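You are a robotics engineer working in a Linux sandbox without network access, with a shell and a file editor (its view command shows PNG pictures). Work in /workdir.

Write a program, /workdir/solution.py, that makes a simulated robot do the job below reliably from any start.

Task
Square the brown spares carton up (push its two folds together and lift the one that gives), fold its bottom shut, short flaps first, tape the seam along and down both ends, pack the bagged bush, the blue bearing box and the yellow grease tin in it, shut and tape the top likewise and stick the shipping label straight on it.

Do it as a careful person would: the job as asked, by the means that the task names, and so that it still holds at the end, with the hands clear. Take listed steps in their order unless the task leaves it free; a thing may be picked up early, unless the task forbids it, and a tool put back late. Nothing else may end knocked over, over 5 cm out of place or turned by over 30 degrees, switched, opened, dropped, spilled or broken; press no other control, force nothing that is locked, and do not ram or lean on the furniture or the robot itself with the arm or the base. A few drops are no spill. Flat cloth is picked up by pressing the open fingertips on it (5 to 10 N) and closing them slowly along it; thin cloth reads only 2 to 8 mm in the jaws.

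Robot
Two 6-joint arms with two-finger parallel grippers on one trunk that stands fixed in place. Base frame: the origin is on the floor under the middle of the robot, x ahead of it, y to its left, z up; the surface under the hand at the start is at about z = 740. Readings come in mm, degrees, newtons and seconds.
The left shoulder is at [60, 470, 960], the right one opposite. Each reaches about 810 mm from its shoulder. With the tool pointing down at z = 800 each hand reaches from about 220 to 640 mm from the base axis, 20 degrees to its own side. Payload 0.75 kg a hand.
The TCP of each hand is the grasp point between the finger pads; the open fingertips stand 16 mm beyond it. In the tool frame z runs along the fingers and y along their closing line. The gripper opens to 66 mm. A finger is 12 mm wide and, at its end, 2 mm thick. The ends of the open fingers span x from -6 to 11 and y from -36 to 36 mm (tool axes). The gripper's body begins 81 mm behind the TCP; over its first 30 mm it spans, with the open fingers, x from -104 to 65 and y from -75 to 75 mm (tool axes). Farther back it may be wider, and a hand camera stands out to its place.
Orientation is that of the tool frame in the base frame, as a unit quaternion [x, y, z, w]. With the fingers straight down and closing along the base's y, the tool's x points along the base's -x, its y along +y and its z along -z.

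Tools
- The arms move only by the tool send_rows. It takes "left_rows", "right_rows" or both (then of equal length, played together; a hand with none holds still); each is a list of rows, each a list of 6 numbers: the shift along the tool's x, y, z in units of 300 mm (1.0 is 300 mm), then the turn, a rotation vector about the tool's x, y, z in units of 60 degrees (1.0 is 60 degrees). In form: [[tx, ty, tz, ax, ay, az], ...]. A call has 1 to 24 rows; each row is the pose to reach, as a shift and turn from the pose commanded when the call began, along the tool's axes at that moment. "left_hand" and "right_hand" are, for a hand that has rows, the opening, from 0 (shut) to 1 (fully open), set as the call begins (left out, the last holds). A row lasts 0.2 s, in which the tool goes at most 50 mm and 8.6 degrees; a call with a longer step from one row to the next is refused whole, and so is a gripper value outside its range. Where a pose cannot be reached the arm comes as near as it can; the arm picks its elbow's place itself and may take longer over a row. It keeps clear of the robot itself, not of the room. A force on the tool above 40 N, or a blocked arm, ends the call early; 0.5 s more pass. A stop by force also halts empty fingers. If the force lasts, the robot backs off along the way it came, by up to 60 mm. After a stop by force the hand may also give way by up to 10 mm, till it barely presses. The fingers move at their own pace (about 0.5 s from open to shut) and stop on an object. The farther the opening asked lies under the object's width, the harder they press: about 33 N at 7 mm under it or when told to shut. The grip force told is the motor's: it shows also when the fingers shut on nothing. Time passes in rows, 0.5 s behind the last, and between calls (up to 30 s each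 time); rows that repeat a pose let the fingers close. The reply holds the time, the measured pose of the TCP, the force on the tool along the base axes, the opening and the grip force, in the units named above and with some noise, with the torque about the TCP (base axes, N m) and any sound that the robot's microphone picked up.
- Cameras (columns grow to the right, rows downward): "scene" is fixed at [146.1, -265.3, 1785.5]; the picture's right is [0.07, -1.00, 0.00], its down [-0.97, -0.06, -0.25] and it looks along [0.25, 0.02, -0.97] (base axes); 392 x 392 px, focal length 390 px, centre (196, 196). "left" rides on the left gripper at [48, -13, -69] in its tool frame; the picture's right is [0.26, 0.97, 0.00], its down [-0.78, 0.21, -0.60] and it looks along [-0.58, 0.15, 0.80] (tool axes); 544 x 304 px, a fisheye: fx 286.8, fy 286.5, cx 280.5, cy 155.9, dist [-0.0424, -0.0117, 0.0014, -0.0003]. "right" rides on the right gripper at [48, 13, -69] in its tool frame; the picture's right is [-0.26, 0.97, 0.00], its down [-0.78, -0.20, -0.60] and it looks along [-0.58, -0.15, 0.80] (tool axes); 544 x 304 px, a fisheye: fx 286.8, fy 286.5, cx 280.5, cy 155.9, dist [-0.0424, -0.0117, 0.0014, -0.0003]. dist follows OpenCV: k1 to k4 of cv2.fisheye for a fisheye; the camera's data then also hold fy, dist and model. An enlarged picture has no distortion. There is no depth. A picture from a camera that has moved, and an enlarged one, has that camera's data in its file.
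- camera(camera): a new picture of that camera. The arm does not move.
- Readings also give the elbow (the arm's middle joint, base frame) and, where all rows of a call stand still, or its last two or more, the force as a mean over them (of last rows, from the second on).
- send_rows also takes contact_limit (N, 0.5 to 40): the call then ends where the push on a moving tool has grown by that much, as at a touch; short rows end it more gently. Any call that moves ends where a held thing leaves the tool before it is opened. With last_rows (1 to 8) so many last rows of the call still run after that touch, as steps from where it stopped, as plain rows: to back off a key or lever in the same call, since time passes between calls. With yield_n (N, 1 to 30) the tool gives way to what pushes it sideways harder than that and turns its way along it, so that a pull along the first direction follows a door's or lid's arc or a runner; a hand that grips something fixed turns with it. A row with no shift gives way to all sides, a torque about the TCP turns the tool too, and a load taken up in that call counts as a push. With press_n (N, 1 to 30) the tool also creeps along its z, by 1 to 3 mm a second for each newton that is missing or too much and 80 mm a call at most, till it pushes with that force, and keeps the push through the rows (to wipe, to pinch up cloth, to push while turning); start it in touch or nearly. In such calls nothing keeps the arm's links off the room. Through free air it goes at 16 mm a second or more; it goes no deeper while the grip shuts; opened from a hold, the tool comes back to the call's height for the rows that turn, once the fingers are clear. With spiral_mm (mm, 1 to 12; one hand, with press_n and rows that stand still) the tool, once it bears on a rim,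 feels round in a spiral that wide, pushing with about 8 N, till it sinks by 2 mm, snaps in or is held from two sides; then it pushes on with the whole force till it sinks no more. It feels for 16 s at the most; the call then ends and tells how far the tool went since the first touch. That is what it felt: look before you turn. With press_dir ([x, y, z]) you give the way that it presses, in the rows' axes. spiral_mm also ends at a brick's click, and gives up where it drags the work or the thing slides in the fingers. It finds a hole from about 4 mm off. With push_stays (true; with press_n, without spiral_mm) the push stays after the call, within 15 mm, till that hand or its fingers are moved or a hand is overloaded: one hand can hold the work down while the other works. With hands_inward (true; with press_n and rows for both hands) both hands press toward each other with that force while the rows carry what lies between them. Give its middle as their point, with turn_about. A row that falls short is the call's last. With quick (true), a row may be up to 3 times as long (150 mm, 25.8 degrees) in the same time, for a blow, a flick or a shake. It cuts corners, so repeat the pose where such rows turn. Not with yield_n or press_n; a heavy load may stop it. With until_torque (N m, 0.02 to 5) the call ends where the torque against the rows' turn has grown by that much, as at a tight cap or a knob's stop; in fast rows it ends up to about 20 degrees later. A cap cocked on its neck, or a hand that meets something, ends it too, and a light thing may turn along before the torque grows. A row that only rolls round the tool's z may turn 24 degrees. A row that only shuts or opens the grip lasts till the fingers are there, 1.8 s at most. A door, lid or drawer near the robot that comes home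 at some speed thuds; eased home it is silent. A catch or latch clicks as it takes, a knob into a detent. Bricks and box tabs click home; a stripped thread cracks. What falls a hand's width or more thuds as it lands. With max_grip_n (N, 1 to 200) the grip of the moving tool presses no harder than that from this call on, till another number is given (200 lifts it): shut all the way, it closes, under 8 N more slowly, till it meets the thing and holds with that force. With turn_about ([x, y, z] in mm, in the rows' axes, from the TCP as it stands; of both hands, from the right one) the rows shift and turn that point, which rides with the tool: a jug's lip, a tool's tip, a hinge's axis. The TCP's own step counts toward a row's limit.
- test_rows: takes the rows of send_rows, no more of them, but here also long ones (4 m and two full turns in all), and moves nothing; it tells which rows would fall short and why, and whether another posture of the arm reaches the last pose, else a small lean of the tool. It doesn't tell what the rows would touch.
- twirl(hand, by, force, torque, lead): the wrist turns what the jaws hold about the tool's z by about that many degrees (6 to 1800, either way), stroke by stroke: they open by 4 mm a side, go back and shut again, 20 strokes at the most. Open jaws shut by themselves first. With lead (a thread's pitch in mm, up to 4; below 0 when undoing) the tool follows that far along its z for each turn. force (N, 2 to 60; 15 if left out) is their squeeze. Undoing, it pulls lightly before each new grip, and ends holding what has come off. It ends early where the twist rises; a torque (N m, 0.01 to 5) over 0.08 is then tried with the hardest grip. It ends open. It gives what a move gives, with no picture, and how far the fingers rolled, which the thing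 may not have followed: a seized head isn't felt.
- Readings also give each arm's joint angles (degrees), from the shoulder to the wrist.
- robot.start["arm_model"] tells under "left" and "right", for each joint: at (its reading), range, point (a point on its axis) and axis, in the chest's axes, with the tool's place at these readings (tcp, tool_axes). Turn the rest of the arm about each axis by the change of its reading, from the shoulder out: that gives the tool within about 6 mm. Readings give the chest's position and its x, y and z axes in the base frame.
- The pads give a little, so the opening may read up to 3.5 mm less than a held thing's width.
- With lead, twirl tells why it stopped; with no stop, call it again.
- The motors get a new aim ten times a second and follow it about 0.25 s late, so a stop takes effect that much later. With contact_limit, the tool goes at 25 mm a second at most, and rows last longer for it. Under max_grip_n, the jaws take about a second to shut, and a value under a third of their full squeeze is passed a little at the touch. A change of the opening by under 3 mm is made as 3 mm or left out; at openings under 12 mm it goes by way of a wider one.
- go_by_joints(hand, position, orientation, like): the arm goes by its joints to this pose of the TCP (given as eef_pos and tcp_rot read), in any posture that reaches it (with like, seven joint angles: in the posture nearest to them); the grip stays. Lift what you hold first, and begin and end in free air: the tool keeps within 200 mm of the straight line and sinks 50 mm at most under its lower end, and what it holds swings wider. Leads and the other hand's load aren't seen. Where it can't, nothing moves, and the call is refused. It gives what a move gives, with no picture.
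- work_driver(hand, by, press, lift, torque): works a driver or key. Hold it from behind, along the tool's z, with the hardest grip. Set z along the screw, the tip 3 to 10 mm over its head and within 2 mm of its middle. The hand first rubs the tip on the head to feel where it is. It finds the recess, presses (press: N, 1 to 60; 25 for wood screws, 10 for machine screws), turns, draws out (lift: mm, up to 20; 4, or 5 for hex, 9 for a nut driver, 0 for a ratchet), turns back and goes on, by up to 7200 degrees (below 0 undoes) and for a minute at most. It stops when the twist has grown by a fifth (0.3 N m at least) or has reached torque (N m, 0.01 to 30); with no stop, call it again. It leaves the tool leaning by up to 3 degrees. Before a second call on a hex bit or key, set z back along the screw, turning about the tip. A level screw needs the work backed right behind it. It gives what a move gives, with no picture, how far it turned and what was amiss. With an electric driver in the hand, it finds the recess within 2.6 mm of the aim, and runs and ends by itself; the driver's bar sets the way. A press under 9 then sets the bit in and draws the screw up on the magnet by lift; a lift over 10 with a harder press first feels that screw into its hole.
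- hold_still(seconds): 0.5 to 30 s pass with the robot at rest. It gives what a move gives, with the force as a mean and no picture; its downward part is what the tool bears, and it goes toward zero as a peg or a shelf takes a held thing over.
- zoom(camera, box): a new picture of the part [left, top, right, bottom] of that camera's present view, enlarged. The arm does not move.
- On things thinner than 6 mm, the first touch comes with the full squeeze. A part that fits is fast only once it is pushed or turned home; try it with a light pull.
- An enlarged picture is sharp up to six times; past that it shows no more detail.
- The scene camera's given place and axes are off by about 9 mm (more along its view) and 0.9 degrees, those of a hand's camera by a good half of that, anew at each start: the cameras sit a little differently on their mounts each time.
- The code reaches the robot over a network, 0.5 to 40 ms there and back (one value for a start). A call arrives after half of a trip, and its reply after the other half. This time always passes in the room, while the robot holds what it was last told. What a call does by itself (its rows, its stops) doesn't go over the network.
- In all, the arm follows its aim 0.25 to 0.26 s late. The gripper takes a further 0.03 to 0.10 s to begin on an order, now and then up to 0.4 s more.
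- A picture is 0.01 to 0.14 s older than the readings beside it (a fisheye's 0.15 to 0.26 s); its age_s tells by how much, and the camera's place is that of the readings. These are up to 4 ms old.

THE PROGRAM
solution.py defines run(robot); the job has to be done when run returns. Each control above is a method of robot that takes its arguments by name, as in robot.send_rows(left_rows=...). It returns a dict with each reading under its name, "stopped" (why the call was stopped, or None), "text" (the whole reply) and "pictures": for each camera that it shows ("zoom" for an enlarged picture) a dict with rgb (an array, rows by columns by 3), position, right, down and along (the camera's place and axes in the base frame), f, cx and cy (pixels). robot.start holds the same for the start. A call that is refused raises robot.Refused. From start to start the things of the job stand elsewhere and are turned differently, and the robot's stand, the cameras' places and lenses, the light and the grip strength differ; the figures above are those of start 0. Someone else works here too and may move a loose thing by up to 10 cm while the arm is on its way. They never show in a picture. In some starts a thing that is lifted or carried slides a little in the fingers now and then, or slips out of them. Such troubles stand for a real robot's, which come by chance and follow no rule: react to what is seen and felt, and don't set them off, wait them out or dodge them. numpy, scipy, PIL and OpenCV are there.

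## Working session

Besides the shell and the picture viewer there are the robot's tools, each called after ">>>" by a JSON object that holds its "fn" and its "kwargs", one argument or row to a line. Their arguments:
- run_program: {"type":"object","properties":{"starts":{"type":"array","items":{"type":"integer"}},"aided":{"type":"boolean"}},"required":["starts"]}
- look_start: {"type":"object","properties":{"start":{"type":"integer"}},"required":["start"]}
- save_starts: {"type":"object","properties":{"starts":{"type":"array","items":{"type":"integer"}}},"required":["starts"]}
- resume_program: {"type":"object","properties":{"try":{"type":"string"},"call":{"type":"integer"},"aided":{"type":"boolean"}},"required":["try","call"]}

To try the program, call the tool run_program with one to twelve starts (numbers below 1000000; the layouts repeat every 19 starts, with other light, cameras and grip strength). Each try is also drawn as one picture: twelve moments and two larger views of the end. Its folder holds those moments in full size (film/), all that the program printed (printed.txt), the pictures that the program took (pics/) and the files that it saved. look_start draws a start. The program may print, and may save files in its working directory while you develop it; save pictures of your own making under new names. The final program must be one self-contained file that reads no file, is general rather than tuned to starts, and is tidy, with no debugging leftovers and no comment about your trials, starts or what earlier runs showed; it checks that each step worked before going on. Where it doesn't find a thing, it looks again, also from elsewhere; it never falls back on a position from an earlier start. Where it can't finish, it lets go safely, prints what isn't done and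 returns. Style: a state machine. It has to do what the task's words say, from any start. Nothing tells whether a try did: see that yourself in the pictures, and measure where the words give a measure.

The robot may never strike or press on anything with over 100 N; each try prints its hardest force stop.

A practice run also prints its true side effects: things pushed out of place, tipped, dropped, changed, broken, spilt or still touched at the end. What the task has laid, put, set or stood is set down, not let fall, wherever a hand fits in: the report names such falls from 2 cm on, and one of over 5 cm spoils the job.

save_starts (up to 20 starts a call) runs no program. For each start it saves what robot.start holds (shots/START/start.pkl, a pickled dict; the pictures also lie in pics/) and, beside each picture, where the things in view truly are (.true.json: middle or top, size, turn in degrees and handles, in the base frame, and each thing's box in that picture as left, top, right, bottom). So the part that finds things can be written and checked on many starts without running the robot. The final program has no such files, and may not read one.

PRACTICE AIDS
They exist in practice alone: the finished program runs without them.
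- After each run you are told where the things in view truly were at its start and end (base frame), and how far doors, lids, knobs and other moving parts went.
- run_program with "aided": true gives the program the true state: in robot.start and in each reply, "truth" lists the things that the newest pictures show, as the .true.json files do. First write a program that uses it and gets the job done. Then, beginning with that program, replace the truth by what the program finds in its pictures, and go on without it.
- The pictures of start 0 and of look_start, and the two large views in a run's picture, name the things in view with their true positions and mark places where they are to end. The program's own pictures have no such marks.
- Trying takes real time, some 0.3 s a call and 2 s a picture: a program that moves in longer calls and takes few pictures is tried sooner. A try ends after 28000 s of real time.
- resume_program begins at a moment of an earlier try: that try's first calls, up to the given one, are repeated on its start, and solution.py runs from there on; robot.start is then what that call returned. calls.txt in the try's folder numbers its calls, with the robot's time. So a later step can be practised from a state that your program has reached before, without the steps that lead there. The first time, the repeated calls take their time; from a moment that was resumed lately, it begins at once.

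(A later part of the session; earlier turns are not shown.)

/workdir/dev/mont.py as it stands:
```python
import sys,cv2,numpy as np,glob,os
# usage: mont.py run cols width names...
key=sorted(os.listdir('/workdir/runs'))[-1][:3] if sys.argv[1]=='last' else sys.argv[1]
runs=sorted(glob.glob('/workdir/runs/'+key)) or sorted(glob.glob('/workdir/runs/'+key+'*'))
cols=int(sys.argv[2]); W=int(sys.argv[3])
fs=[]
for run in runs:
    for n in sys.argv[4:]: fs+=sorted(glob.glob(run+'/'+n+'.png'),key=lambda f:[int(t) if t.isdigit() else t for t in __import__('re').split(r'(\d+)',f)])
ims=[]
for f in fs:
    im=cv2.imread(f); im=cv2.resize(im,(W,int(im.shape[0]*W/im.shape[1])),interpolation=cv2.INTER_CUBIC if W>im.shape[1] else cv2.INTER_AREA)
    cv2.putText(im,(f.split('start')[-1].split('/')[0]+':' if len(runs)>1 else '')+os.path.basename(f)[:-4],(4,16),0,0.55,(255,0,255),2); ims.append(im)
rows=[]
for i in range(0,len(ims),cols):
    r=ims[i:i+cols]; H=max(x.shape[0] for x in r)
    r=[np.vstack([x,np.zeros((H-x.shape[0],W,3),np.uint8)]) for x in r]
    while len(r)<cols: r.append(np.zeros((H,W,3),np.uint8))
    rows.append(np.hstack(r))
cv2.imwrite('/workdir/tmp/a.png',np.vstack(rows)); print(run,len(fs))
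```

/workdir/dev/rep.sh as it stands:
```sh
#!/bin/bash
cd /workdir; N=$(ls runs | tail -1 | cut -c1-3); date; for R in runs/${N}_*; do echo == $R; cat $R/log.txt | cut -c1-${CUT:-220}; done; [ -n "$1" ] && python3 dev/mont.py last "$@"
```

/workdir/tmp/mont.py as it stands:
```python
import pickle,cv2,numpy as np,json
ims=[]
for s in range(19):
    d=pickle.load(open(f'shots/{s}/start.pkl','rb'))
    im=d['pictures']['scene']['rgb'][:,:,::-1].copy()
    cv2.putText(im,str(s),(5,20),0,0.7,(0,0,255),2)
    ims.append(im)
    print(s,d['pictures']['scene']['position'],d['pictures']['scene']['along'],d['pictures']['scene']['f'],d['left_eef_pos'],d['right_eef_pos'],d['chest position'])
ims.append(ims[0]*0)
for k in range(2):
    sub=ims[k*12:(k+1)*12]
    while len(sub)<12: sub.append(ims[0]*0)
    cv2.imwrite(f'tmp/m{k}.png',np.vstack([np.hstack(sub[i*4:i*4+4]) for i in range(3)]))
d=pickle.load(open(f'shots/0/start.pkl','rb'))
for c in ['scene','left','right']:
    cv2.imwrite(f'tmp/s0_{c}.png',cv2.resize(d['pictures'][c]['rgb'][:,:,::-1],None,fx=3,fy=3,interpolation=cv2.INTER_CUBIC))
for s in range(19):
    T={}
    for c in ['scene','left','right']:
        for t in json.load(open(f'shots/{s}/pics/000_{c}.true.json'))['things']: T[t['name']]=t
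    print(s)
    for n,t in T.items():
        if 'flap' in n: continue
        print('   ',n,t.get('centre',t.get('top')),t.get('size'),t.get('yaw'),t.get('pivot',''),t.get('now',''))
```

```bash
cd /workdir; cat dev/p1_geo.py dev/p2_arm.py
```

```text
import cv2
import numpy as np
from numpy.linalg import inv, norm
from scipy import ndimage
from scipy.optimize import least_squares
from scipy.spatial.transform import Rotation

# ---------------------------------------------------------------- geometry (mm, degrees, 4x4 poses)

HANDS = ('left', 'right')
TABLE = 740.0


def V(*a):
    return np.array(a, float)


X, Y, Z = np.eye(3)


def unit(v):
    return np.asarray(v, float) / norm(v)


def sin(a):
    return np.sin(np.radians(a))


def cos(a):
    return np.cos(np.radians(a))


def wrap(a, period=360):
    return (a + period / 2) % period - period / 2


def bearing(v):
    return np.degrees(np.arctan2(v[1], v[0]))


def shift(x=0.0, y=0.0, z=0.0):
    T = np.eye(4)
    T[:3, 3] = x, y, z
    return T


def turn(x=0.0, y=0.0, z=0.0):
    T = np.eye(4)
    T[:3, :3] = cv2.Rodrigues(np.radians(V(x, y, z)))[0]
    return T


def small(v):
    return shift(*v[:3]) @ turn(*v[3:6])


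def rotvec(R):
    return np.degrees(Rotation.from_matrix(R[:3, :3]).as_rotvec())


def local(A, B):
    """Shift and turn from pose A to pose B along A's axes."""
    D = inv(A) @ B
    return np.r_[D[:3, 3], rotvec(D)]


def apply(T, points):
    return np.asarray(points, float) @ T[:3, :3].T + T[:3, 3]


def facing(point, z, y):
    """Pose at the point with this z axis and its y axis as near to y as can be."""
    T = shift(*point)
    z = unit(z)
    x = unit(np.cross(y, z))
    T[:3, :3] = np.column_stack([x, np.cross(z, x), z])
    return T


DOWN = turn(y=180)
TIP = shift(z=-16)  # from the fingertips to the TCP


# ---------------------------------------------------------------- arms

SHOULDER = {'left': V(60, 470, 960), 'right': V(60, -470, 960)}
SIGN = {'left': -1, 'right': 1}
UPPER, ELBOW_OFFSET, FORE, WRIST = 305.9, 11.23, 300.0, 199.7
LIMITS = V([-175, 175], [-104, 70], [2, 178], [-175, 175], [-105, 126], [-175, 175])
FRICTION = V(0.08, 0.74, 0.42, 0.16, 0.2, 0.16)  # degrees by which a joint trails its command
STIFFNESS = V(84, 280, 230, 60, 96, 12)  # N m per radian


class Trouble(Exception):
    """A step did not work out."""


def links(hand, q):
    """Poses of the shoulder, the elbow, the forearm's end, the wrist and the TCP."""
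    s = SIGN[hand]
    shoulder = shift(*SHOULDER[hand]) @ turn(z=s * q[0])
    elbow = shoulder @ turn(y=q[1] + ELBOW_OFFSET) @ shift(z=UPPER) @ turn(y=q[2] - ELBOW_OFFSET)
    fore = elbow @ shift(z=FORE) @ turn(z=s * q[3])
    wrist = fore @ turn(y=q[4])
    return shoulder, elbow, fore, wrist, wrist @ turn(z=s * q[5]) @ shift(z=WRIST)


def forward(hand, q):
    return links(hand, q)[-1]


def inverse(hand, T):
    """Both elbow-up joint solutions for a TCP pose; none where it is out of reach."""
    s = SIGN[hand]
    w = T[:3, 3] - T[:3, 2] * WRIST - SHOULDER[hand]
    d = norm(w)
    if not 30 < d < UPPER + FORE - 0.5:
        return []
    azimuth, polar = bearing(w), bearing([w[2], norm(w[:2])])
    q2 = polar - np.degrees(np.arccos((UPPER ** 2 + d * d - FORE ** 2) / (2 * UPPER * d))) - ELBOW_OFFSET
    pitch = polar + np.degrees(np.arccos((FORE ** 2 + d * d - UPPER ** 2) / (2 * FORE * d)))
    M = (turn(z=azimuth) @ turn(y=pitch)).T @ T
    q4, q5, q6 = bearing(M[:2, 2]), np.degrees(np.arccos(np.clip(M[2, 2], -1, 1))), bearing([-M[2, 0], M[2, 1]])
    return [V(s * azimuth, q2, pitch - q2, wrap(s * q4 + flip), bend, wrap(s * q6 + flip))
            for flip, bend in ((0, q5), (180, -q5))]


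def margin(q):
    return np.minimum(q - LIMITS[:, 0], LIMITS[:, 1] - q).min()


def jacobian(hand, q):
    """TCP motion (m, rad; base axes) for each joint's motion (rad)."""
    shoulder, elbow, fore, wrist, tool = links(hand, q)
    s = SIGN[hand]
    axes = np.array([s * Z, shoulder[:3, 1], elbow[:3, 1], s * fore[:3, 2], fore[:3, 1], s * tool[:3, 2]])
    pivots = np.array([T[:3, 3] for T in (shoulder, shoulder, elbow, fore, fore, fore)])
    return np.hstack([np.cross(axes, tool[:3, 3] - pivots) / 1000, axes]).T


def sag(q):
    """Degrees by which the joints sink under the arm's own weight."""
    upper, fore, tool = sin(q[1] + ELBOW_OFFSET), sin(q[1] + q[2]), forward('right', np.r_[0, q[1:]])[0, 2]
    return V(0, 1.1 * upper + 0.42 * fore + 0.4 * tool, 0.38 * fore + 0.35 * tool, 0, 0, 0)


class Arm:
    """One arm: its calibration, where it is, where it should be and what it was told."""

    def __init__(self, hand):
        self.hand = hand
        self.offset = np.zeros(6)  # true minus read joint angles
        self.base = np.zeros(3)  # true minus given place of the shoulder
        self.mount = np.zeros(6)  # true against given place of the camera
        self.read = self.goal = self.sent = None
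        self.way = np.zeros(6)  # side of the friction on which each joint lies
        self.trim = np.zeros(6)
        self.push = np.zeros(6)  # force and torque that the tool should exert

    @property
    def pose(self):
        return shift(*self.base) @ forward(self.hand, self.read + self.offset)

    @property
    def aim(self):
        return shift(*self.base) @ forward(self.hand, self.goal + self.offset)

    def solve(self, T, near=None, room=1.5):
        found = [q - self.offset for q in inverse(self.hand, shift(*-self.base) @ T)]
        if near is not None:
            found.sort(key=lambda q: np.abs(q - near).sum())
        return found[0] if found and margin(found[0]) > room else None

    def command(self, q, push):
        """The joint command that brings the soft arm to q while it exerts this push."""
        self.way = np.clip(self.way + 2 * (q - self.goal), -1, 1)
        self.goal, self.push = q, push
        bend = np.degrees(jacobian(self.hand, q).T @ push / STIFFNESS)
        sent = q - sag(q) + self.way * FRICTION + self.trim + bend
        return np.clip(sent, LIMITS[:, 0] + 0.3, LIMITS[:, 1] - 0.3)

    def rest(self):
        """After a stop the robot takes the measured pose as its command."""
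        self.goal, self.sent = self.read.copy(), self.read.copy()
        self.way, self.trim, self.push = np.zeros((3, 6))


class Rig:
    """The robot, moved and read in calibrated poses."""

    def __init__(self, robot):
        self.robot = robot
        self.reading = {}
        self.arm = {hand: Arm(hand) for hand in HANDS}
        self.scene_mount = np.zeros(6)
        self.scene_given = dict(robot.start['pictures']['scene'], rgb=None)
        self.note(robot.start)
        for arm in self.arm.values():
            arm.rest()

    def note(self, reply):
        self.reading.update({k: v for k, v in reply.items() if k.startswith(HANDS)})
        for hand, arm in self.arm.items():
            arm.read = np.delete(V(*self.reading[hand + '_joint angles']), 2)
        return reply

    def pose(self, hand):
        return self.arm[hand].pose

    def aim(self, hand):
        return self.arm[hand].aim

    def force(self, hand):
        return V(*self.reading[hand + '_force'])

    def width(self, hand):
        return self.reading[hand + '_grip_width']

    def move(self, ways, step=40, swing=7, **options):
        """Go straight through each hand's poses; returns why the robot stopped, or None."""
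        ways = {hand: list(np.reshape(way, (-1, 4, 4))) for hand, way in ways.items()}
        count = max(map(len, ways.values()))
        ways = {hand: [self.aim(hand)] + way + way[-1:] * (count - len(way)) for hand, way in ways.items()}
        paths = {hand: [self.arm[hand].goal] for hand in ways}
        for i in range(count):
            legs = {hand: local(way[i], way[i + 1]) for hand, way in ways.items()}
            rows = int(max(max(norm(leg[:3]) / step, norm(leg[3:]) / swing) for leg in legs.values())) + 1
            for hand, leg in legs.items():
                for j in range(1, rows + 1):
                    T = ways[hand][i] @ small(leg * j / rows)
                    q = self.arm[hand].solve(T, paths[hand][-1])
                    if q is None:
                        raise Trouble(f'the {hand} hand cannot reach {T[:3, 3].round()}')
                    paths[hand].append(q)
        return self.play({hand: path[1:] for hand, path in paths.items()}, **options)

    def play(self, paths, push=None, grip=None, **options):
        """Play joint paths; the pushes change evenly on the way, the grips at its start."""
        count = len(next(iter(paths.values())))
        joints = {}
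        for hand, path in paths.items():
            arm = self.arm[hand]
            end = np.r_[push[hand], 0, 0, 0][:6] if hand in (push or {}) else arm.push
            pushes = np.linspace(arm.push, end, count + 1)[1:]
            joints[hand] = [arm.sent] + [arm.command(q, w) for q, w in zip(path, pushes)]
        rows = []
        for i in range(count):
            legs = [local(forward(hand, q[i]), forward(hand, q[i + 1])) for hand, q in joints.items()]
            parts = int(max(max(norm(leg[:3]) / 47, norm(leg[3:]) / 8.2) for leg in legs)) + 1
            rows += [{hand: q[i] + (q[i + 1] - q[i]) * (j + 1) / parts for hand, q in joints.items()}
                     for j in range(parts)]
        options.update({hand + '_hand': float(np.clip(mm / 66, 0, 1)) for hand, mm in (grip or {}).items()})
        for first in range(0, len(rows), 24):
            part = rows[first:first + 24]
            for hand in paths:
                start = forward(hand, self.arm[hand].sent)
                options[hand + '_rows'] = [(local(start, forward(hand, row[hand])) / np.repeat([300, 60], 3)).tolist()
                                           for row in part]
                self.arm[hand].sent = part[-1][hand]
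            stopped = self.note(self.robot.send_rows(**options))['stopped']
            if stopped:
                for hand in paths:
                    self.arm[hand].rest()
                return stopped
        return None

    def stay(self, hands, rows=3, **options):
        return self.play({hand: [self.arm[hand].goal] * rows for hand in hands}, **options)

    def grip(self, openings, rows=4, **options):
        return self.stay(openings, rows, grip=openings, **options)

    def jump(self, hand, T, near=None):
        """Go by the joints through free air."""
        arm = self.arm[hand]
        q = arm.solve(T, near)
        if q is None:
            raise Trouble(f'the {hand} hand cannot reach {T[:3, 3].round()}')
        arm.trim = np.zeros(6)
        sent = arm.command(q, np.zeros(6))
        told = forward(hand, sent)
        try:
            reply = self.robot.go_by_joints(hand=hand, position=told[:3, 3].tolist(),
                                            orientation=Rotation.from_matrix(told[:3, :3]).as_quat().tolist(),
                                            like=np.insert(sent, 2, 0).tolist())
        except self.robot.Refused as refusal:
            arm.goal = arm.read.copy()
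            raise Trouble(f'the {hand} arm has no free way: {refusal}')
        arm.sent = sent
        if self.note(reply)['stopped']:
            arm.rest()
            raise Trouble(f'the {hand} arm was stopped: {reply["stopped"]}')

    def picture(self, camera, data):
        view = View(data)
        if camera == 'scene':
            seat = View(self.scene_given).pose
            view.pose = seat @ small(self.scene_mount) @ inv(seat) @ view.pose
        else:
            arm = self.arm[camera]
            view.on_tool = inv(forward(camera, arm.read)) @ view.pose
            view.joints = arm.read
            view.pose = arm.pose @ remount(view.on_tool, arm.mount)
        return view

    def see(self, camera):
        return self.picture(camera, self.note(self.robot.camera(camera=camera))['pictures'][camera])

    def look(self, point, size):
        """An enlarged scene picture of about this many mm round a point."""
        whole = self.picture('scene', self.scene_given)
        half = min(size / 2 * whole.f[0] / norm(point - whole.pose[:3, 3]), whole.centre.min() - 1)
        u = np.clip(whole.project(point), half, 2 * whole.centre - half)
        reply = self.robot.zoom(camera='scene', box=np.r_[u - half, u + half].tolist())
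        return self.picture('scene', reply['pictures']['zoom'])
```

```bash
cd /workdir; cat dev/p3_see.py dev/p4_cal.py dev/harness.py
```

```text
# ---------------------------------------------------------------- pictures

LENS = {hand: facing(V(47.8, 12.8 * s, -69.4), V(-0.578, -0.153 * s, 0.802), V(-0.775, -0.206 * s, -0.597))
        for hand, s in SIGN.items()}


def remount(on_tool, mount):
    return shift(*(on_tool[:3, 3] + mount[:3])) @ turn(*mount[3:]) @ shift(*-on_tool[:3, 3]) @ on_tool


def opened(mask, size=3):
    return cv2.morphologyEx(mask.astype(np.uint8), cv2.MORPH_OPEN, np.ones((size, size), np.uint8)) > 0


def grown(mask, size):
    return cv2.dilate(mask.astype(np.uint8), np.ones((size, size), np.uint8)) > 0


def crossings(score, where, most):
    """Some of the sub-pixel places at which the score changes its sign."""
    found = []
    for axis in (0, 1):
        after = np.roll(score, -1, axis)
        hit = where & (score * after < 0)
        hit[-1, :] = hit[:, -1] = False
        y, x = np.nonzero(hit)
        t = score[hit] / (score[hit] - after[hit])
        found.append(np.c_[x + t * axis, y + t * (1 - axis)] + 0.5)
    return np.random.default_rng(0).permutation(np.vstack(found))[:most]


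class View:
    """A picture with its camera."""

    def __init__(self, data):
        self.rgb = data['rgb']
        self.pose = shift(*data['position'])
        self.pose[:3, :3] = Rotation.from_matrix(np.column_stack([data[k] for k in ('right', 'down', 'along')])).as_matrix()
        self.f = V(data['f'], data.get('fy', data['f']))
        self.centre = V(data['cx'], data['cy'])
        self.dist = data.get('dist')

    def bend(self, angle):
        return 1 + sum(k * angle ** (2 * i + 2) for i, k in enumerate(self.dist))

    def project(self, points):
        p = apply(inv(self.pose), points)
        if self.dist is None:
            return self.centre + self.f * p[..., :2] / p[..., 2:]
        r = norm(p[..., :2], axis=-1, keepdims=True) + 1e-9
        angle = np.arctan2(r, p[..., 2:])
        return self.centre + self.f * p[..., :2] / r * angle * self.bend(angle)

    def rays(self, pixels):
        """Unit directions of pixels in the camera's own axes."""
        xy = (np.asarray(pixels, float) - self.centre) / self.f
        r = norm(xy, axis=-1, keepdims=True) + 1e-9
        angle = np.arctan(r)
        if self.dist is not None:
            for _ in range(9):
                angle = r / self.bend(np.minimum(angle, 1.4))
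        return np.concatenate([xy / r * np.sin(angle), np.cos(angle)], -1)

    def on_level(self, pixels, z):
        d = self.rays(pixels) @ self.pose[:3, :3].T
        return self.pose[:3, 3] + d * (z - self.pose[2, 3]) / d[..., 2:]

    def colours(self):
        """Smoothed picture, its log ratios of red and of blue to green, and its green."""
        image = cv2.GaussianBlur(self.rgb.astype(np.float32), (0, 0), 0.7) + 2
        return image, np.log(image[..., 0] / image[..., 1]), np.log(image[..., 2] / image[..., 1]), image[..., 1]

    def card_and_mat(self):
        _, red, blue, level = self.colours()
        card = (red > 0.08) & (red < 0.45) & (blue < -0.22) & (blue > -0.68) & (level > 50)
        mat = (red < -0.17) & (blue < -0.05) & (blue > -0.5) & (level > 35)
        return opened(card), opened(mat)

    def card_outline(self, most=400):
        """Rays to the places where card meets the green mat."""
        card, mat = self.card_and_mat()
        image = self.colours()[0]
        return self.rays(crossings(image[..., 0] - 0.97 * image[..., 1], grown(card, 7) & grown(mat, 7), most))


def outside(rays, quads):
    """Angle by which each ray from the origin misses the union of the quads; below 0 inside."""
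    normals = np.cross(quads, np.roll(quads, -1, 1))
    normals /= norm(normals, axis=2, keepdims=True) + 1e-12
    middle = quads.mean(1)
    middle /= norm(middle, axis=1, keepdims=True)
    normals *= -np.sign(np.einsum('qed,qd->qe', normals, middle))[..., None]
    by_edges = (rays @ normals.reshape(-1, 3).T).reshape(len(rays), len(quads), 4).max(2)
    spread = np.arccos(np.einsum('qed,qd->qe', quads / norm(quads, axis=2, keepdims=True), middle).min(1).clip(-1, 1))
    return np.maximum(by_edges, np.arccos((rays @ middle.T).clip(-1, 1)) - spread).min(1)


def slopes(function, x, step=1e-3):
    value = function(x)
    return value, np.column_stack([(function(x + d) - value) / step for d in step * np.eye(len(x))])


def robust_fit(misses, spread, widest=16.0):
    """Parameters of about this spread that make most misses (px) vanish; their covariance; the share that fits."""
    x, spread = np.zeros(len(spread)), np.asarray(spread, float)
    for scale in np.geomspace(widest, 0.5, 6):
        for _ in range(6):
            e, J = slopes(lambda v: misses(v * spread), x)
            weight = 60 / max(len(e), 1) / (scale ** 2 + e ** 2)
            H = J.T @ (J * weight[:, None]) + np.eye(len(x))
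            change = np.linalg.solve(H, J.T @ (weight * e) + x)
            x = x - change
            if np.abs(J @ change).max(initial=0) < 0.15 * scale:
                break
    return x * spread, inv(H) * np.outer(spread, spread), np.sum(np.abs(e) < 1.2) / max(len(e), 1)


# ---------------------------------------------------------------- the carton's shape

LENGTH, WIDTH, CARD, FLAP = 240.0, 170.0, 3.7, 86.0
HALF_HEIGHT = (46.8, 50.8)  # of the short and of the long walls


def panels(angle=90.0, top=(0, 0, 0, 0), bottom=(0, 0, 0, 0)):
    """Both faces of all walls and flaps: x runs along the seam, z to the top; sides left, back, right, front."""
    across = WIDTH * V(-cos(angle), sin(angle), 0)
    corners = [X * LENGTH / 2 * i + across / 2 * j for i, j in ((1, -1), (1, 1), (-1, 1), (-1, -1))]
    quads = []
    for side in range(4):
        a, b = corners[side], corners[(side + 1) % 4]
        along = unit(b - a)
        out, up = V(along[1], -along[0], 0), Z * HALF_HEIGHT[side % 2]
        for face in (0, CARD):
            quads.append(np.array([a - up, b - up, b + up, a + up]) + out * face)
            for end, fold in ((1, top[side]), (-1, bottom[side])):
                hinge = end * up + out * CARD / 2 + (out * cos(fold) + end * Z * sin(fold)) * (face - CARD / 2)
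                p, q, reach = a + 3 * along + hinge, b - 3 * along + hinge, FLAP * (end * Z * cos(fold) - out * sin(fold))
                quads.append([p, q, q + reach, p + reach])
    return np.array(quads)


def lying(x, y, yaw, angle):
    """Pose of the carton that lies on its front wall, whose middle is at x, y; yaw is the way to its top."""
    return shift(x, y, TABLE + CARD) @ turn(z=yaw) @ facing((0, 0, 0), X, Z) @ shift(*V(-cos(angle), sin(angle), 0) * WIDTH / 2)


# ---------------------------------------------------------------- calibration on the flat carton

FLAT = 2.0  # the flat carton's corner angle
FINGER = V([8, 33, 16], [-2, 33, 16], [-13, 33, -24], [18, 50, -24])  # outline of an open finger's end


def flat_carton(view):
    """Where the flat carton lies in a picture from above: x, y and yaw as in lying()."""
    card = view.card_and_mat()[0]
    labels, count = ndimage.label(grown(card, 3))
    if not count:
        return None
    rows, columns = np.nonzero(card & (labels == np.bincount(labels[card]).argmax()))
    points = view.on_level(np.c_[columns, rows] + 0.5, TABLE + 9)[:, :2]
    middle, size, yaw = cv2.minAreaRect(points.astype(np.float32))
    yaw = wrap(yaw + 90 * (size[0] > size[1]), 180)
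    if abs(max(size) - LENGTH - WIDTH) > 35 or abs(min(size) - 2 * (FLAP + HALF_HEIGHT[1])) > 30:
        return None
    guess = V(middle[0] - sin(yaw) * WIDTH / 2, middle[1] + cos(yaw) * WIDTH / 2, yaw)
    rays, shape = view.card_outline(), panels(FLAT)
    change, _, share = robust_fit(lambda v: outside(rays, apply(inv(view.pose) @ lying(*guess + v, FLAT), shape))
                                  * view.f[0], (10, 10, 3))
    return guess + change


def camera_by_carton(view, carton):
    """The camera's pose that explains the flat carton's outline, and its covariance; None if none does."""
    rays, quads = view.card_outline(), apply(carton, panels(FLAT))
    change, cover, share = robust_fit(lambda v: outside(rays, apply(inv(view.pose @ small(v)), quads)) * view.f[0],
                                      (25, 25, 25, 4, 4, 4), 30)
    return (view.pose @ small(change), cover) if share > 0.65 and len(rays) > 150 else None


def fingertip_rays(views):
    """Rays to the middle of each open fingertip, from pictures that show them against changing things."""
    view = views[0]
    level = cv2.GaussianBlur(np.percentile([v.rgb.max(2) for v in views], 75, axis=0).astype(np.float32), (0, 0), 0.6)
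    low, high = cv2.erode(level, np.ones((5, 5))), cv2.dilate(level, np.ones((5, 5)))
    rays = view.rays(crossings(level - (low + high) / 2, (high > 1.7 * low) & (high > low + 30), 9000))
    found = []
    for side in (1, -1):
        quad = apply(inv(view.on_tool), FINGER * V(1, side, 1))
        change = np.zeros(3)
        for cone, widest in ((11, 12), (6, 2)):
            near = rays[rays @ unit(quad[:2].mean(0) + change) > cos(cone)]
            step, _, share = robust_fit(lambda v: outside(near, quad[None] + change + v) * view.f[0], (4, 4, 2), widest)
            change = change + step
        if share > 0.6:
            found.append((FINGER[:2].mean(0) * V(1, side, 1), unit(quad[:2].mean(0) + change)))
    return found


def adjust(rig, place, scene, sights, tips):
    """Fit the arms' errors, the cameras' mounts and the carton's place to all that was seen; returns that place."""
    arm_spread = [1.5, 1, 1, 4, 3, 3, 3, 3, 3, 0.35, 0.35, 0.35, 4, 4, 3]
    spread = V(*arm_spread, *arm_spread, 12, 12, 15, 1, 1, 1, 30, 30, 3)
    whiten = {}
    for hand in HANDS:
        for i, (view, _, cover) in enumerate(sights[hand]):
            play = slopes(lambda d: local(view.pose, forward(hand, view.joints + d) @ view.on_tool), np.zeros(6))[1]
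            whiten[hand, i] = inv(np.linalg.cholesky(cover + 0.04 * play @ play.T + np.diag([1, 1, 1, .01, .01, .01])))
    seat = View(rig.scene_given).pose

    def misses(v):
        x = v * spread
        moved = lying(*place + x[36:], FLAT) @ inv(lying(*place, FLAT))
        out = [v, np.linalg.solve(np.linalg.cholesky(scene[2]),
                                  local(moved @ scene[1], seat @ small(x[30:36]) @ inv(seat) @ scene[0]))]
        for hand, errors in zip(HANDS, x[:30].reshape(2, -1)):
            offset, mount, base = np.split(errors, [6, 12])
            for i, (view, seen, _) in enumerate(sights[hand]):
                lens = remount(view.on_tool, mount)
                expected = shift(*base) @ forward(hand, view.joints + offset) @ lens
                out.append(whiten[hand, i] @ local(moved @ seen, expected))
            out += [(unit(apply(inv(remount(LENS[hand], mount)), point)) - ray) / 0.005 for point, ray in tips[hand]]
        return np.concatenate(out)

    fit = least_squares(misses, np.zeros(len(spread)), loss='soft_l1', f_scale=2, ftol=1e-3)
    x = fit.x * spread
    for hand, errors in zip(HANDS, x[:30].reshape(2, -1)):
        rig.arm[hand].offset, rig.arm[hand].mount, rig.arm[hand].base = np.split(errors, [6, 12])
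    rig.scene_mount = x[30:36]
    return place + x[36:], fit.cost


def viewpoints(arm, target, count=7):
    """Poses in widely different postures from which the hand's camera sees the target."""
    chance, found = np.random.default_rng(0), []
    for _ in range(2000):
        lean, side, roll, distance = chance.uniform([0, 0, -130, 280], [65, 360, 130, 520])
        T = turn(lean * cos(side), lean * sin(side)) @ turn(z=roll) @ DOWN
        sight = T[:3, :3] @ unit(LENS[arm.hand][:3, 2] + V(0.25, 0, 0.1))
        T[:3, 3] = target - sight * distance - apply(T, LENS[arm.hand][:3, 3])
        q = arm.solve(T, room=8)
        if q is not None and sight[2] < -0.5 and q[4] > 15 and T[2, 3] > 910 and 250 < T[0, 3] < 500:
            wrist = links(arm.hand, q)[2][:3, 3]
            if wrist[2] > 1030 and wrist[0] > 200:
                found.append((q, T, distance))
    found = [c[:2] for c in sorted(found, key=lambda c: c[2])[:35]]
    chosen = found[:1]
    while 0 < len(chosen) < min(count, len(found)):
        chosen.append(max(found, key=lambda c: min(norm((c[0] - q) * V(2, 2, 2, 1, 1, 0.5)) for q, _ in chosen)))
    return [T for _, T in sorted(chosen, key=lambda c: c[0][5])]


PARK = {'left': shift(280, 470, 1050) @ DOWN, 'right': shift(170, -720, 1050) @ DOWN}


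def calibrate(rig):
    """Learn how the arms and cameras truly sit; returns the flat carton's place."""
    for arm in rig.arm.values():
        arm.offset, arm.mount, arm.base = np.zeros(6), np.zeros(6), np.zeros(3)
    rig.scene_mount = np.zeros(6)
    for hand in HANDS:
        rig.jump(hand, PARK[hand])
    place = flat_carton(rig.see('scene'))
    if place is None:
        raise Trouble('the flat carton is not in view')
    middle = lying(*place, FLAT)[:3, 3]
    view = rig.look(middle, 600)
    place = flat_carton(view)
    scene = place is not None and camera_by_carton(view, lying(*place, FLAT))
    if not scene:
        raise Trouble('the carton does not look flat')
    sights, tips = {}, {}
    for hand in HANDS:
        views = []
        for T in viewpoints(rig.arm[hand], middle):
            rig.jump(hand, T)
            rig.stay([hand], 1)
            views.append(rig.see(hand))
        rig.jump(hand, PARK[hand])
        fits = [camera_by_carton(v, lying(*place, FLAT)) for v in views]
        sights[hand] = [(v, *fit) for v, fit in zip(views, fits) if fit]
        if len(sights[hand]) < 5:
            raise Trouble(f'the {hand} camera did not make out the carton')
        tips[hand] = fingertip_rays(views)
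    again = outside(rig.look(middle, 600).card_outline(), apply(inv(scene[0]) @ lying(*place, FLAT), panels(FLAT)))
    if np.mean(np.abs(again) < 0.002) < 0.6:
        raise Trouble('the carton was moved')
    place, cost = adjust(rig, place, (view.pose, *scene), sights, tips)
    say('CAL', place, 'cost', round(cost), [(len(sights[h]), len(tips[h])) for h in HANDS], *[np.r_[a.offset, a.base, a.mount[:3]] for a in rig.arm.values()])  # DEV
    return place


# ================= DEV HARNESS
import pickle, base64, traceback, time
np.set_printoptions(precision=1, suppress=True, linewidth=250)
LOG=open('log.txt','w')
def say(*a): print(*a,file=LOG,flush=True)
class Spy:
    def __init__(s,robot,n=0): s.r=robot; s.n=n; s.start=robot.start; s.Refused=robot.Refused; s.truth={t['name']:t for t in robot.start.get('truth') or []}; s.fresh=[]; s.raw=[]; s.t=0
    def __getattr__(s,k):
        f=getattr(s.r,k)
        def call(**kw):
            s.n+=1
            r=f(**kw); s.t=r.get('t',s.t); s.text=r.get('text')
            if r.get('truth'): s.fresh=r['truth']; s.truth.update({t['name']:t for t in r['truth']})
            if r.get('stopped'): say('  STOP #%d'%s.n,r['stopped'][:160])
            for key in r:
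                if 'sound' in key and r[key]: say('  SOUND #%d'%s.n,r[key])
            return r
        return call
def pack(o):
    if isinstance(o,(Arm,View)): return ('@',type(o).__name__,pack(o.__dict__))
    if isinstance(o,dict): return {k:pack(v) for k,v in o.items() if k not in('robot','rig')}
    return o
def unpack(o):
    if isinstance(o,tuple) and len(o)==3 and isinstance(o[0],str) and o[0]=='@':
        x=globals()[o[1]].__new__(globals()[o[1]]); x.__dict__.update(unpack(o[2])); return x
    if isinstance(o,dict): return {k:unpack(v) for k,v in o.items()}
    return o
def save(g,name,state=None):
    pickle.dump((g.robot.n,pack(g.__dict__),pack(state)),open('ck_'+name+'.pkl','wb')); say('CHECKPOINT',name,'call',g.robot.n,'t',g.robot.t)
def begin(robot):
    """returns rig, state (None when starting afresh)"""
    if CK:
        here=V(*robot.start['left_eef_pos'],*robot.start['right_eef_pos'])
        cks=[pickle.loads(base64.b64decode(c)) for c in CK]
        far=lambda c:norm(V(*c[1]['reading']['left_eef_pos'],*c[1]['reading']['right_eef_pos'])-here)
        c=min(cks,key=far)
        if far(c)<5:
            g=Rig.__new__(Rig); g.__dict__.update(unpack(c[1])); g.robot=Spy(robot,c[0]); return g,unpack(c[2])
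    return Rig(Spy(robot)),None
def calibrated(g):
    """calibration, from the cache where this start is known"""
    here=V(*g.robot.start['left_eef_pos'],*g.robot.start['right_eef_pos'])
    for sig,S,arms,sm,place in pickle.loads(base64.b64decode(KNOWN)):
        if norm(sig-here)<1:
            for h in HANDS: g.arm[h].offset,g.arm[h].mount,g.arm[h].base=arms[h]
            g.scene_mount=sm; g.S=S; return place
    g.S=None; place=calibrate(g)
    pickle.dump((here,{h:(a.offset,a.mount,a.base) for h,a in g.arm.items()},g.scene_mount,place),open('cal.pkl','wb'))
    return place
def show(g,tag='',hands=HANDS):
    for h in hands:
        P,A=g.pose(h),g.aim(h)
        say(f'#{g.robot.n} {tag} {h[0]} p',P[:3,3].round().astype(int),'e',P[:3,3]-A[:3,3],rotvec(P@inv(A)),'F',g.force(h).round().astype(int),'w',g.width(h),'q',g.arm[h].read.round().astype(int))
def keep(v,name):
    cv2.imwrite(name+'.png',v.rgb[:,:,::-1]); pickle.dump(pack(v),open(name+'.pkl','wb')); return v
def tr(g,tag=''):
    out=[]
    for t in sorted(g.robot.fresh,key=lambda t:t['name']):
        n=t['name'].replace('brown spares ','').replace('carton ','')
        if 'now' in t: out.append(''.join(w[0] for w in n.split())+f"={t['now']:.0f}")
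        elif n in('carton',) or 'tape' in n: out.append(f"{n}@{V(*t['centre']).astype(int)} y{t.get('yaw')} t{t.get('tilt')}")
    say('   TRUTH',tag,' '.join(out))
def run(robot):
    try: main(*begin(robot))
    except Exception: say(traceback.format_exc()); print('EXC')
def gaze(h,target,direction,dist,y):
    """pose whose camera looks at target along direction"""
    c=LENS[h]; T=facing((0,0,0),direction,y)@inv(facing((0,0,0),c[:3,2],Y))
    T[:3,3]=V(*target)-unit(direction)*dist-T[:3,:3]@c[:3,3]; return T
def zoomat(g,h,point,size):
    v=g.see(h); u=v.project(point); k=min(size/2*v.f[0]/norm(point-v.pose[:3,3]),150)
    u=np.clip(u,k,V(544,304)-k)
    return g.picture(h,g.robot.zoom(camera=h,box=np.r_[u-k,u+k].tolist())['pictures']['zoom'])
def dense(way,step=30,swing=8):
    out=[way[0]]
    for A,B in zip(way,way[1:]):
        d=local(A,B); n=int(max(norm(d[:3])/step,norm(d[3:])/swing))+1; out+=[A@small(d*j/n) for j in range(1,n+1)]
    return out
def track(g,h,way):
    """cost and first joints of the best branch"""
    a=g.arm[h]; way=dense(way); best=(1e9,None)
    for q0 in inverse(h,shift(*-a.base)@way[0]):
        qs=[q0-a.offset]
        for T in way:
            q=a.solve(T,qs[-1],4)
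            if q is None: break
            qs.append(q)
        else:
            qs=np.array(qs); d=np.abs(np.diff(qs,axis=0)).max()
            c=d*2+max(0,25-np.abs(qs[:,4]).min())*2+max(0,20-min(map(margin,qs)))+0.05*np.abs(qs[:,3:]).mean(0).sum()
            if c<best[0]: best=(c,qs[0])
    return best
def choose(g,h,make,options):
    r=sorted(((*track(g,h,make(*o)),o) for o in options),key=lambda x:x[0]); c,q,o=r[0]
    if q is None: raise Trouble('no way for '+h)
    say('CHOSE',h,o,round(c),q.round()); return o,q
```

>>> {"fn": "resume_program", "kwargs": {
  "try": "019_start13",
  "call": 34,
  "aided": true
}}

```text
start 13: the program ran to its end; ended at 102 s after 36 calls; force stops 4, the hardest at 49 N; side effects: none; picture: runs/022_start13/film.png
truly, at the start (base frame, mm): brown spares carton middle [370.0, -145.0, 742.0], turned -90.0 degrees; bagged bush middle [369.0, 117.0, 760.0], turned 138.0 degrees; brown spares carton inside top [325.0, -145.0, 828.0], turned -90.0 degrees; blue bearing box middle [284.0, 238.0, 751.0], turned -159.0 degrees; yellow grease tin middle [261.0, 49.0, 755.0], turned -103.0 degrees; shipping label middle [500.0, 80.0, 815.0], turned -90.0 degrees; label feeder middle [526.0, 80.0, 777.0], turned -90.0 degrees; brown spares carton left bottom flap middle [280.0, -110.0, 749.0], turned to 0.0 degrees (shut 90.0, open 0.0); brown spares carton left wall middle [370.0, -110.0, 749.0], turned to 2.0 degrees (shut 90.0, open 0.0); brown spares carton front bottom flap middle [276.0, -145.0, 742.0], turned to 0.0 degrees (shut 90.0, open 0.0); brown spares carton left top flap middle [460.0, -110.0, 749.0], turned to 0.0 degrees (shut 90.0, open 0.0); brown spares carton back bottom flap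 middle [276.0, -315.0, 752.0], turned to 0.0 degrees (shut 90.0, open 0.0); brown spares carton back wall middle [370.0, -315.0, 752.0], turned to 178.0 degrees (shut 90.0, open 0.0); brown spares carton front top flap middle [464.0, -145.0, 742.0], turned to 0.0 degrees (shut 90.0, open 0.0); brown spares carton back top flap middle [464.0, -315.0, 752.0], turned to 0.0 degrees (shut 90.0, open 0.0)
truly, at the end (base frame, mm): brown spares carton middle [253.0, -105.0, 876.0], turned -90.0 degrees; bagged bush middle [369.0, 117.0, 760.0], turned 138.0 degrees; brown spares carton inside top [340.0, -105.0, 921.0], turned -90.0 degrees; blue bearing box middle [284.0, 238.0, 751.0], turned -159.0 degrees; yellow grease tin middle [261.0, 49.0, 755.0], turned -103.0 degrees; shipping label middle [500.0, 80.0, 815.0], turned -90.0 degrees; brown spares carton right bottom flap middle [341.0, -193.0, 948.0], turned to 54.7 degrees (shut 90.0, open 0.0); brown spares carton left bottom flap middle [340.0, -20.0, 949.0], turned to 54.1 degrees (shut 90.0, open 0.0); brown spares carton back bottom flap middle [428.0, -109.0, 970.0], turned to -1.3 degrees (shut 90.0, open 0.0); brown spares carton front bottom flap middle [253.0, -105.0, 970.0], turned to -0.5 degrees (shut 90.0, open 0.0); brown spares carton right wall middle [340.0, -229.0, 876.0], turned to 88.6 degrees (shut 90.0, open 0.0); brown spares carton left wall middle [340.0, 15.0, 876.0], turned to 88.6 degrees (shut 90.0, open 0.0); brown spares carton back wall middle [427.0, -109.0, 876.0], turned to 91.4 degrees (shut 90.0, open 0.0); brown spares carton right top flap middle [340.0, -229.0, 787.0], turned to -0.0 degrees (shut 90.0, open 0.0); brown spares carton left top flap middle [340.0, 15.0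, 787.0], turned to 0.0 degrees (shut 90.0, open 0.0); brown spares carton back top flap middle [427.0, -109.0, 783.0], turned to 0.2 degrees (shut 90.0, open 0.0)
truly, parts that move: brown spares carton left bottom flap turns from 90 (shut) to 0 (open) degrees: 0 at the start, 0 to 100.3 on the way, 54.1 at the end; brown spares carton left wall turns from 90 (shut) to 0 (open) degrees: 2 at the start, 2 to 90 on the way, 88.6 at the end; brown spares carton front bottom flap turns from 90 (shut) to 0 (open) degrees: 0 at the start, -0.6 to 0.5 on the way, -0.5 at the end; brown spares carton left top flap turns from 90 (shut) to 0 (open) degrees: 0 at the start, 0 to 0 on the way, 0 at the end; brown spares carton back bottom flap turns from 90 (shut) to 0 (open) degrees: 0 at the start, -1.9 to 1.3 on the way, -1.3 at the end; brown spares carton back wall turns from 90 (shut) to 0 (open) degrees: 178 at the start, 90 to 178 on the way, 91.4 at the end; brown spares carton front top flap turns from 90 (shut) to 0 (open) degrees: 0 at the start, 0 to 0.5 on the way, 0.5 at the end; brown spares carton back top flap turns from 90 (shut) to 0 (open) degrees: 0 at the start, 0 to 10.4 on the way, 0.2 at the end
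```

```bash
cd /workdir; dev/rep.sh 4 400 's?' 'f?'
```

```text
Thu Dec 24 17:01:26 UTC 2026
== runs/022_start13
CHOSE left (-60, 25, 0) 42 [ 59.  35. 102. -15. -37. -53.]
CHOSE right (-30, 25, 180) 31 [-25.  15. 132.  67.  78.   1.]
#38 near l p [360 -75 849] e [ 1.1 -1.1  5.7] [-0.  -0.2  0.2] F [0 2 1] w 59.9 q [ 59  44 100 -12 -44 -56]
#38 near r p [ 370 -415  848] e [-0.9 -0.6  5.7] [-0.5 -2.4  1. ] F [-7  1 23] w 59.9 q [-25  27 131  69  74 -13]
#39 touch l p [ 361 -107  850] e [ 2.1 -0.9  6.5] [-0.5 -0.4  0.2] F [-1  4  1] w 59.9 q [ 61  48  92 -10 -40 -56]
#39 touch r p [ 376 -391  847] e [ 5.9 -8.8  4.8] [-0.9 -3.  -0.3] F [ 2 -4  8] w 59.9 q [-21  27 133  75  71 -14]
#40 squeeze l p [ 358 -109  850] e [-1.6 -5.3  6.4] [-0.4 -0.9 -0.3] F [ 0  5 -1] w 60.2 q [ 62  48  92 -10 -41 -57]
#40 squeeze r p [ 375 -389  847] e [ 4.9 -4.8  4.9] [-0.8 -2.9 -0.3] F [ 4 -9  7] w 60.2 q [-20  26 134  75  71 -14]
   TRUTH s0 carton@[ 368 -249  742] y-89.0 t0 bbf=0 btf=0 bw=90 ftf=0 lbf=0 ltf=0 lw=90 rbf=0 rtf=-0 rw=90 red tape gun@[ 409 -544  769] y9.0 t1
#42 half l p [353 -35 936] e [-2.5 -2.5  3.3] [-0. -0.  0.] F [ 2  5 -2] w 60.2 q [ 51  26 102 -72 -33  38]
#42 half r p [ 362 -315  925] e [-0.  -1.9 -2.4] [0.1 0.1 0.1] F [-2 -8 -1] w 60.2 q [ -5  15 125  64  78  57]
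   TRUTH s1 carton@[ 283 -175  857] y-89.0 t46 bbf=0 btf=0 bw=90 ftf=0 lbf=0 ltf=0 lw=90 rbf=0 rtf=-0 rw=90
#44 turned l p [347  37 906] e [-2.6 -2.   1.5] [ 0.1 -0.5 -0.3] F [0 8 1] w 60.2 q [ 38  30 105 -90 -60  82]
#44 turned r p [ 349 -244  896] e [ 0.3 -2.  -2.8] [-0.1 -0.2 -0.2] F [-1 -7  1] w 59.9 q [  7  30 117  70  86  94]
   TRUTH s2 carton@[ 245 -103  904] y-89.0 t90 bbf=0 btf=0 bw=91 fbf=0 lbf=0 ltf=0 lw=89 rbf=0 rtf=-0 rw=89
#46 down l p [349  38 884] e [-0.6 -1.   0.5] [0.  0.2 0.1] F [0 8 1] w 60.2 q [ 38  33 105 -88 -60  79]
#46 down r p [ 349 -243  876] e [ 0.6 -1.4 -1.2] [-0.1  0.5 -0.1] F [-1 -8  0] w 59.9 q [  7  34 116  70  86  92]
   TRUTH s3 carton@[ 246 -102  876] y-89.0 t90 bbf=0 btf=0 bw=91 lbf=-0 ltf=0 lw=89 rbf=0 rtf=-0 rw=89
CHECKPOINT stood call 50 t 66.9
CHOSE left (0,) 21 [ 54.  21.  63.   8.  82. -36.]
CHOSE right (0,) 17 [ 32.  -7.  99.  12.  79. -59.]
#54 45 l p [345 -11 993] e [9.6 7.6 5. ] [ 0.2 -0.3  0.6] F [-2  7  1] w 30.0 q [ 57  33  55   7  77 -33]
#54 45 r p [ 340 -188  988] e [ 5.  -6.7  0. ] [-0.6 -0.2 -0.5] F [-2 -5  2] w 30.0 q [ 40   3 102  11  65 -53]
   TRUTH f0 carton@[ 247 -101  876] y-89.0 t90 bbf=0 btf=0 bw=91 fbf=0 lbf=37 ltf=0 lw=89 rbf=41 rtf=-0 rw=89
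#56 90 l p [362 -22 953] e [27.2 16.7 11. ] [-0.5 -0.8  2.1] F [ 0 18  7] w 30.2 q [ 56  38  55   7  71 -33]
#56 90 r p [ 354 -180  946] e [ 19.3 -18.6   4.1] [-0.  -0.6 -3.7] F [  0 -18   8] w 30.2 q [ 40   7 105  12  57 -52]
   TRUTH f1 carton@[ 256 -102  876] y-89.0 t90 bbf=0 btf=6 bw=91 fbf=0 lbf=76 ltf=0 lw=89 rbf=85 rtf=-0 rw=89
#58 30 l p [335  -5 999] e [-0.4 -0.  -0.4] [ 0.2 -0.1 -0.2] F [ 3 -5  0] w 30.0 q [ 58  31  58   8  76 -34]
#58 30 r p [ 337 -195 1001] e [1.9 0.3 2.3] [ 0.3 -0.7  0.2] F [2 2 1] w 30.0 q [ 39   0 102  12  67 -54]
   TRUTH f2 carton@[ 240 -103  876] y-87.0 t90 bbf=0 btf=1 bw=93 fbf=0 lbf=37 ltf=0 lw=87 rbf=42 rtf=-0 rw=87
  STOP #60 stopped in row 15 (right hand): the force on the tool passed its limit at 44 N (the readings are from after the stop); the commanded pose is now the measured on
#60 130 l p [360 -21 946] e [0. 0. 0.] [0. 0. 0.] F [-3  5  2] w 30.2 q [ 57  34  63   7  63 -35]
#60 130 r p [ 364 -176  939] e [0. 0. 0.] [0. 0. 0.] F [-3 -1  4] w 30.2 q [ 39   7 108  12  49 -56]
   TRUTH f3 carton@[ 257 -104  876] y-86.0 t90 bbf=1 btf=10 bw=92 fbf=-1 lbf=84 ltf=0 lw=88 rbf=97 rtf=-0 rw=88
#62 30 l p [ 336   -7 1006] e [ 1.2 -1.9  6.9] [-0.8 -0.5 -0.1] F [ 3 -4  1] w 30.0 q [ 58  30  58   8  76 -34]
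#62 30 r p [ 338 -192 1009] e [ 2.5  3.1 10.1] [ 0.9 -1.5  0.5] F [2 1 0] w 30.0 q [ 39   0 102  11  67 -54]
   TRUTH f4 carton@[ 251 -107  876] y-88.0 t90 bbf=-1 btf=1 bw=93 fbf=-1 lbf=46 ltf=0 lw=87 rbf=55 rtf=-0 rw=87
  STOP #64 stopped in row 15 (right hand): the force on the tool passed its limit at 43 N (the readings are from after the stop); the commanded pose is now the measured on
#64 130 l p [362 -24 945] e [0. 0. 0.] [-0.  0.  0.] F [-3  3  2] w 30.2 q [ 57  35  63   8  63 -35]
#64 130 r p [ 366 -177  942] e [0. 0. 0.] [ 0. -0.  0.] F [ 0 -1  2] w 29.7 q [ 39   6 108  12  49 -56]
CHECKPOINT deep call 64 t 93.5
  STOP #65 stopped in row 5 (right hand): the force on the tool passed its limit at 44 N (the readings are from after the stop); the commanded pose is now the measured one
#65 138 l p [360 -23 944] e [0. 0. 0.] [ 0. -0.  0.] F [-1  2  3] w 30.0 q [ 57  34  65   8  60 -36]
#65 138 r p [ 365 -177  941] e [0. 0. 0.] [ 0. -0. -0.] F [-2 -2  3] w 30.0 q [ 39   6 109  13  48 -57]
   TRUTH f5 carton@[ 253 -108  876] y-87.0 t90 bbf=-2 btf=2 bw=92 fbf=-1 lbf=90 ltf=0 lw=88 rbf=94 rtf=-0 rw=88
  STOP #67 stopped in row 5 (right hand): the force on the tool passed its limit at 49 N (the readings are from after the stop); the commanded pose is now the measured one
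#67 146 l p [356 -20 937] e [0. 0. 0.] [0. 0. 0.] F [-2  3  3] w 30.2 q [ 57  32  68   8  58 -37]
#67 146 r p [ 365 -179  940] e [0. 0. 0.] [-0.  0. -0.] F [ 0 -1  4] w 29.7 q [ 39   5 110  13  46 -59]
   TRUTH f6 carton@[ 253 -108  876] y-87.0 t90 bbf=-2 btf=2 bw=92 fbf=-1 lbf=100 ltf=0 lw=88 rbf=97 rtf=-0 rw=88
#69 40 l p [ 336  -16 1006] e [ 0.7 -1.5 14.1] [-1.4 -1.4 -1. ] F [ 3 -5  0] w 30.0 q [ 58  32  56   7  76 -34]
#69 40 r p [ 336 -183  997] e [0.5 2.9 4.9] [ 0.4 -0.3 -0.3] F [ 0  0 -3] w 30.0 q [ 40   2 102  12  66 -53]
   TRUTH f7 carton@[ 253 -105  876] y-90.0 t90 bbf=-1 btf=0 bw=91 fbf=-0 lbf=54 ltf=0 lw=89 rbf=55 rtf=-0 rw=89
/workdir/runs/022_start13 12
```

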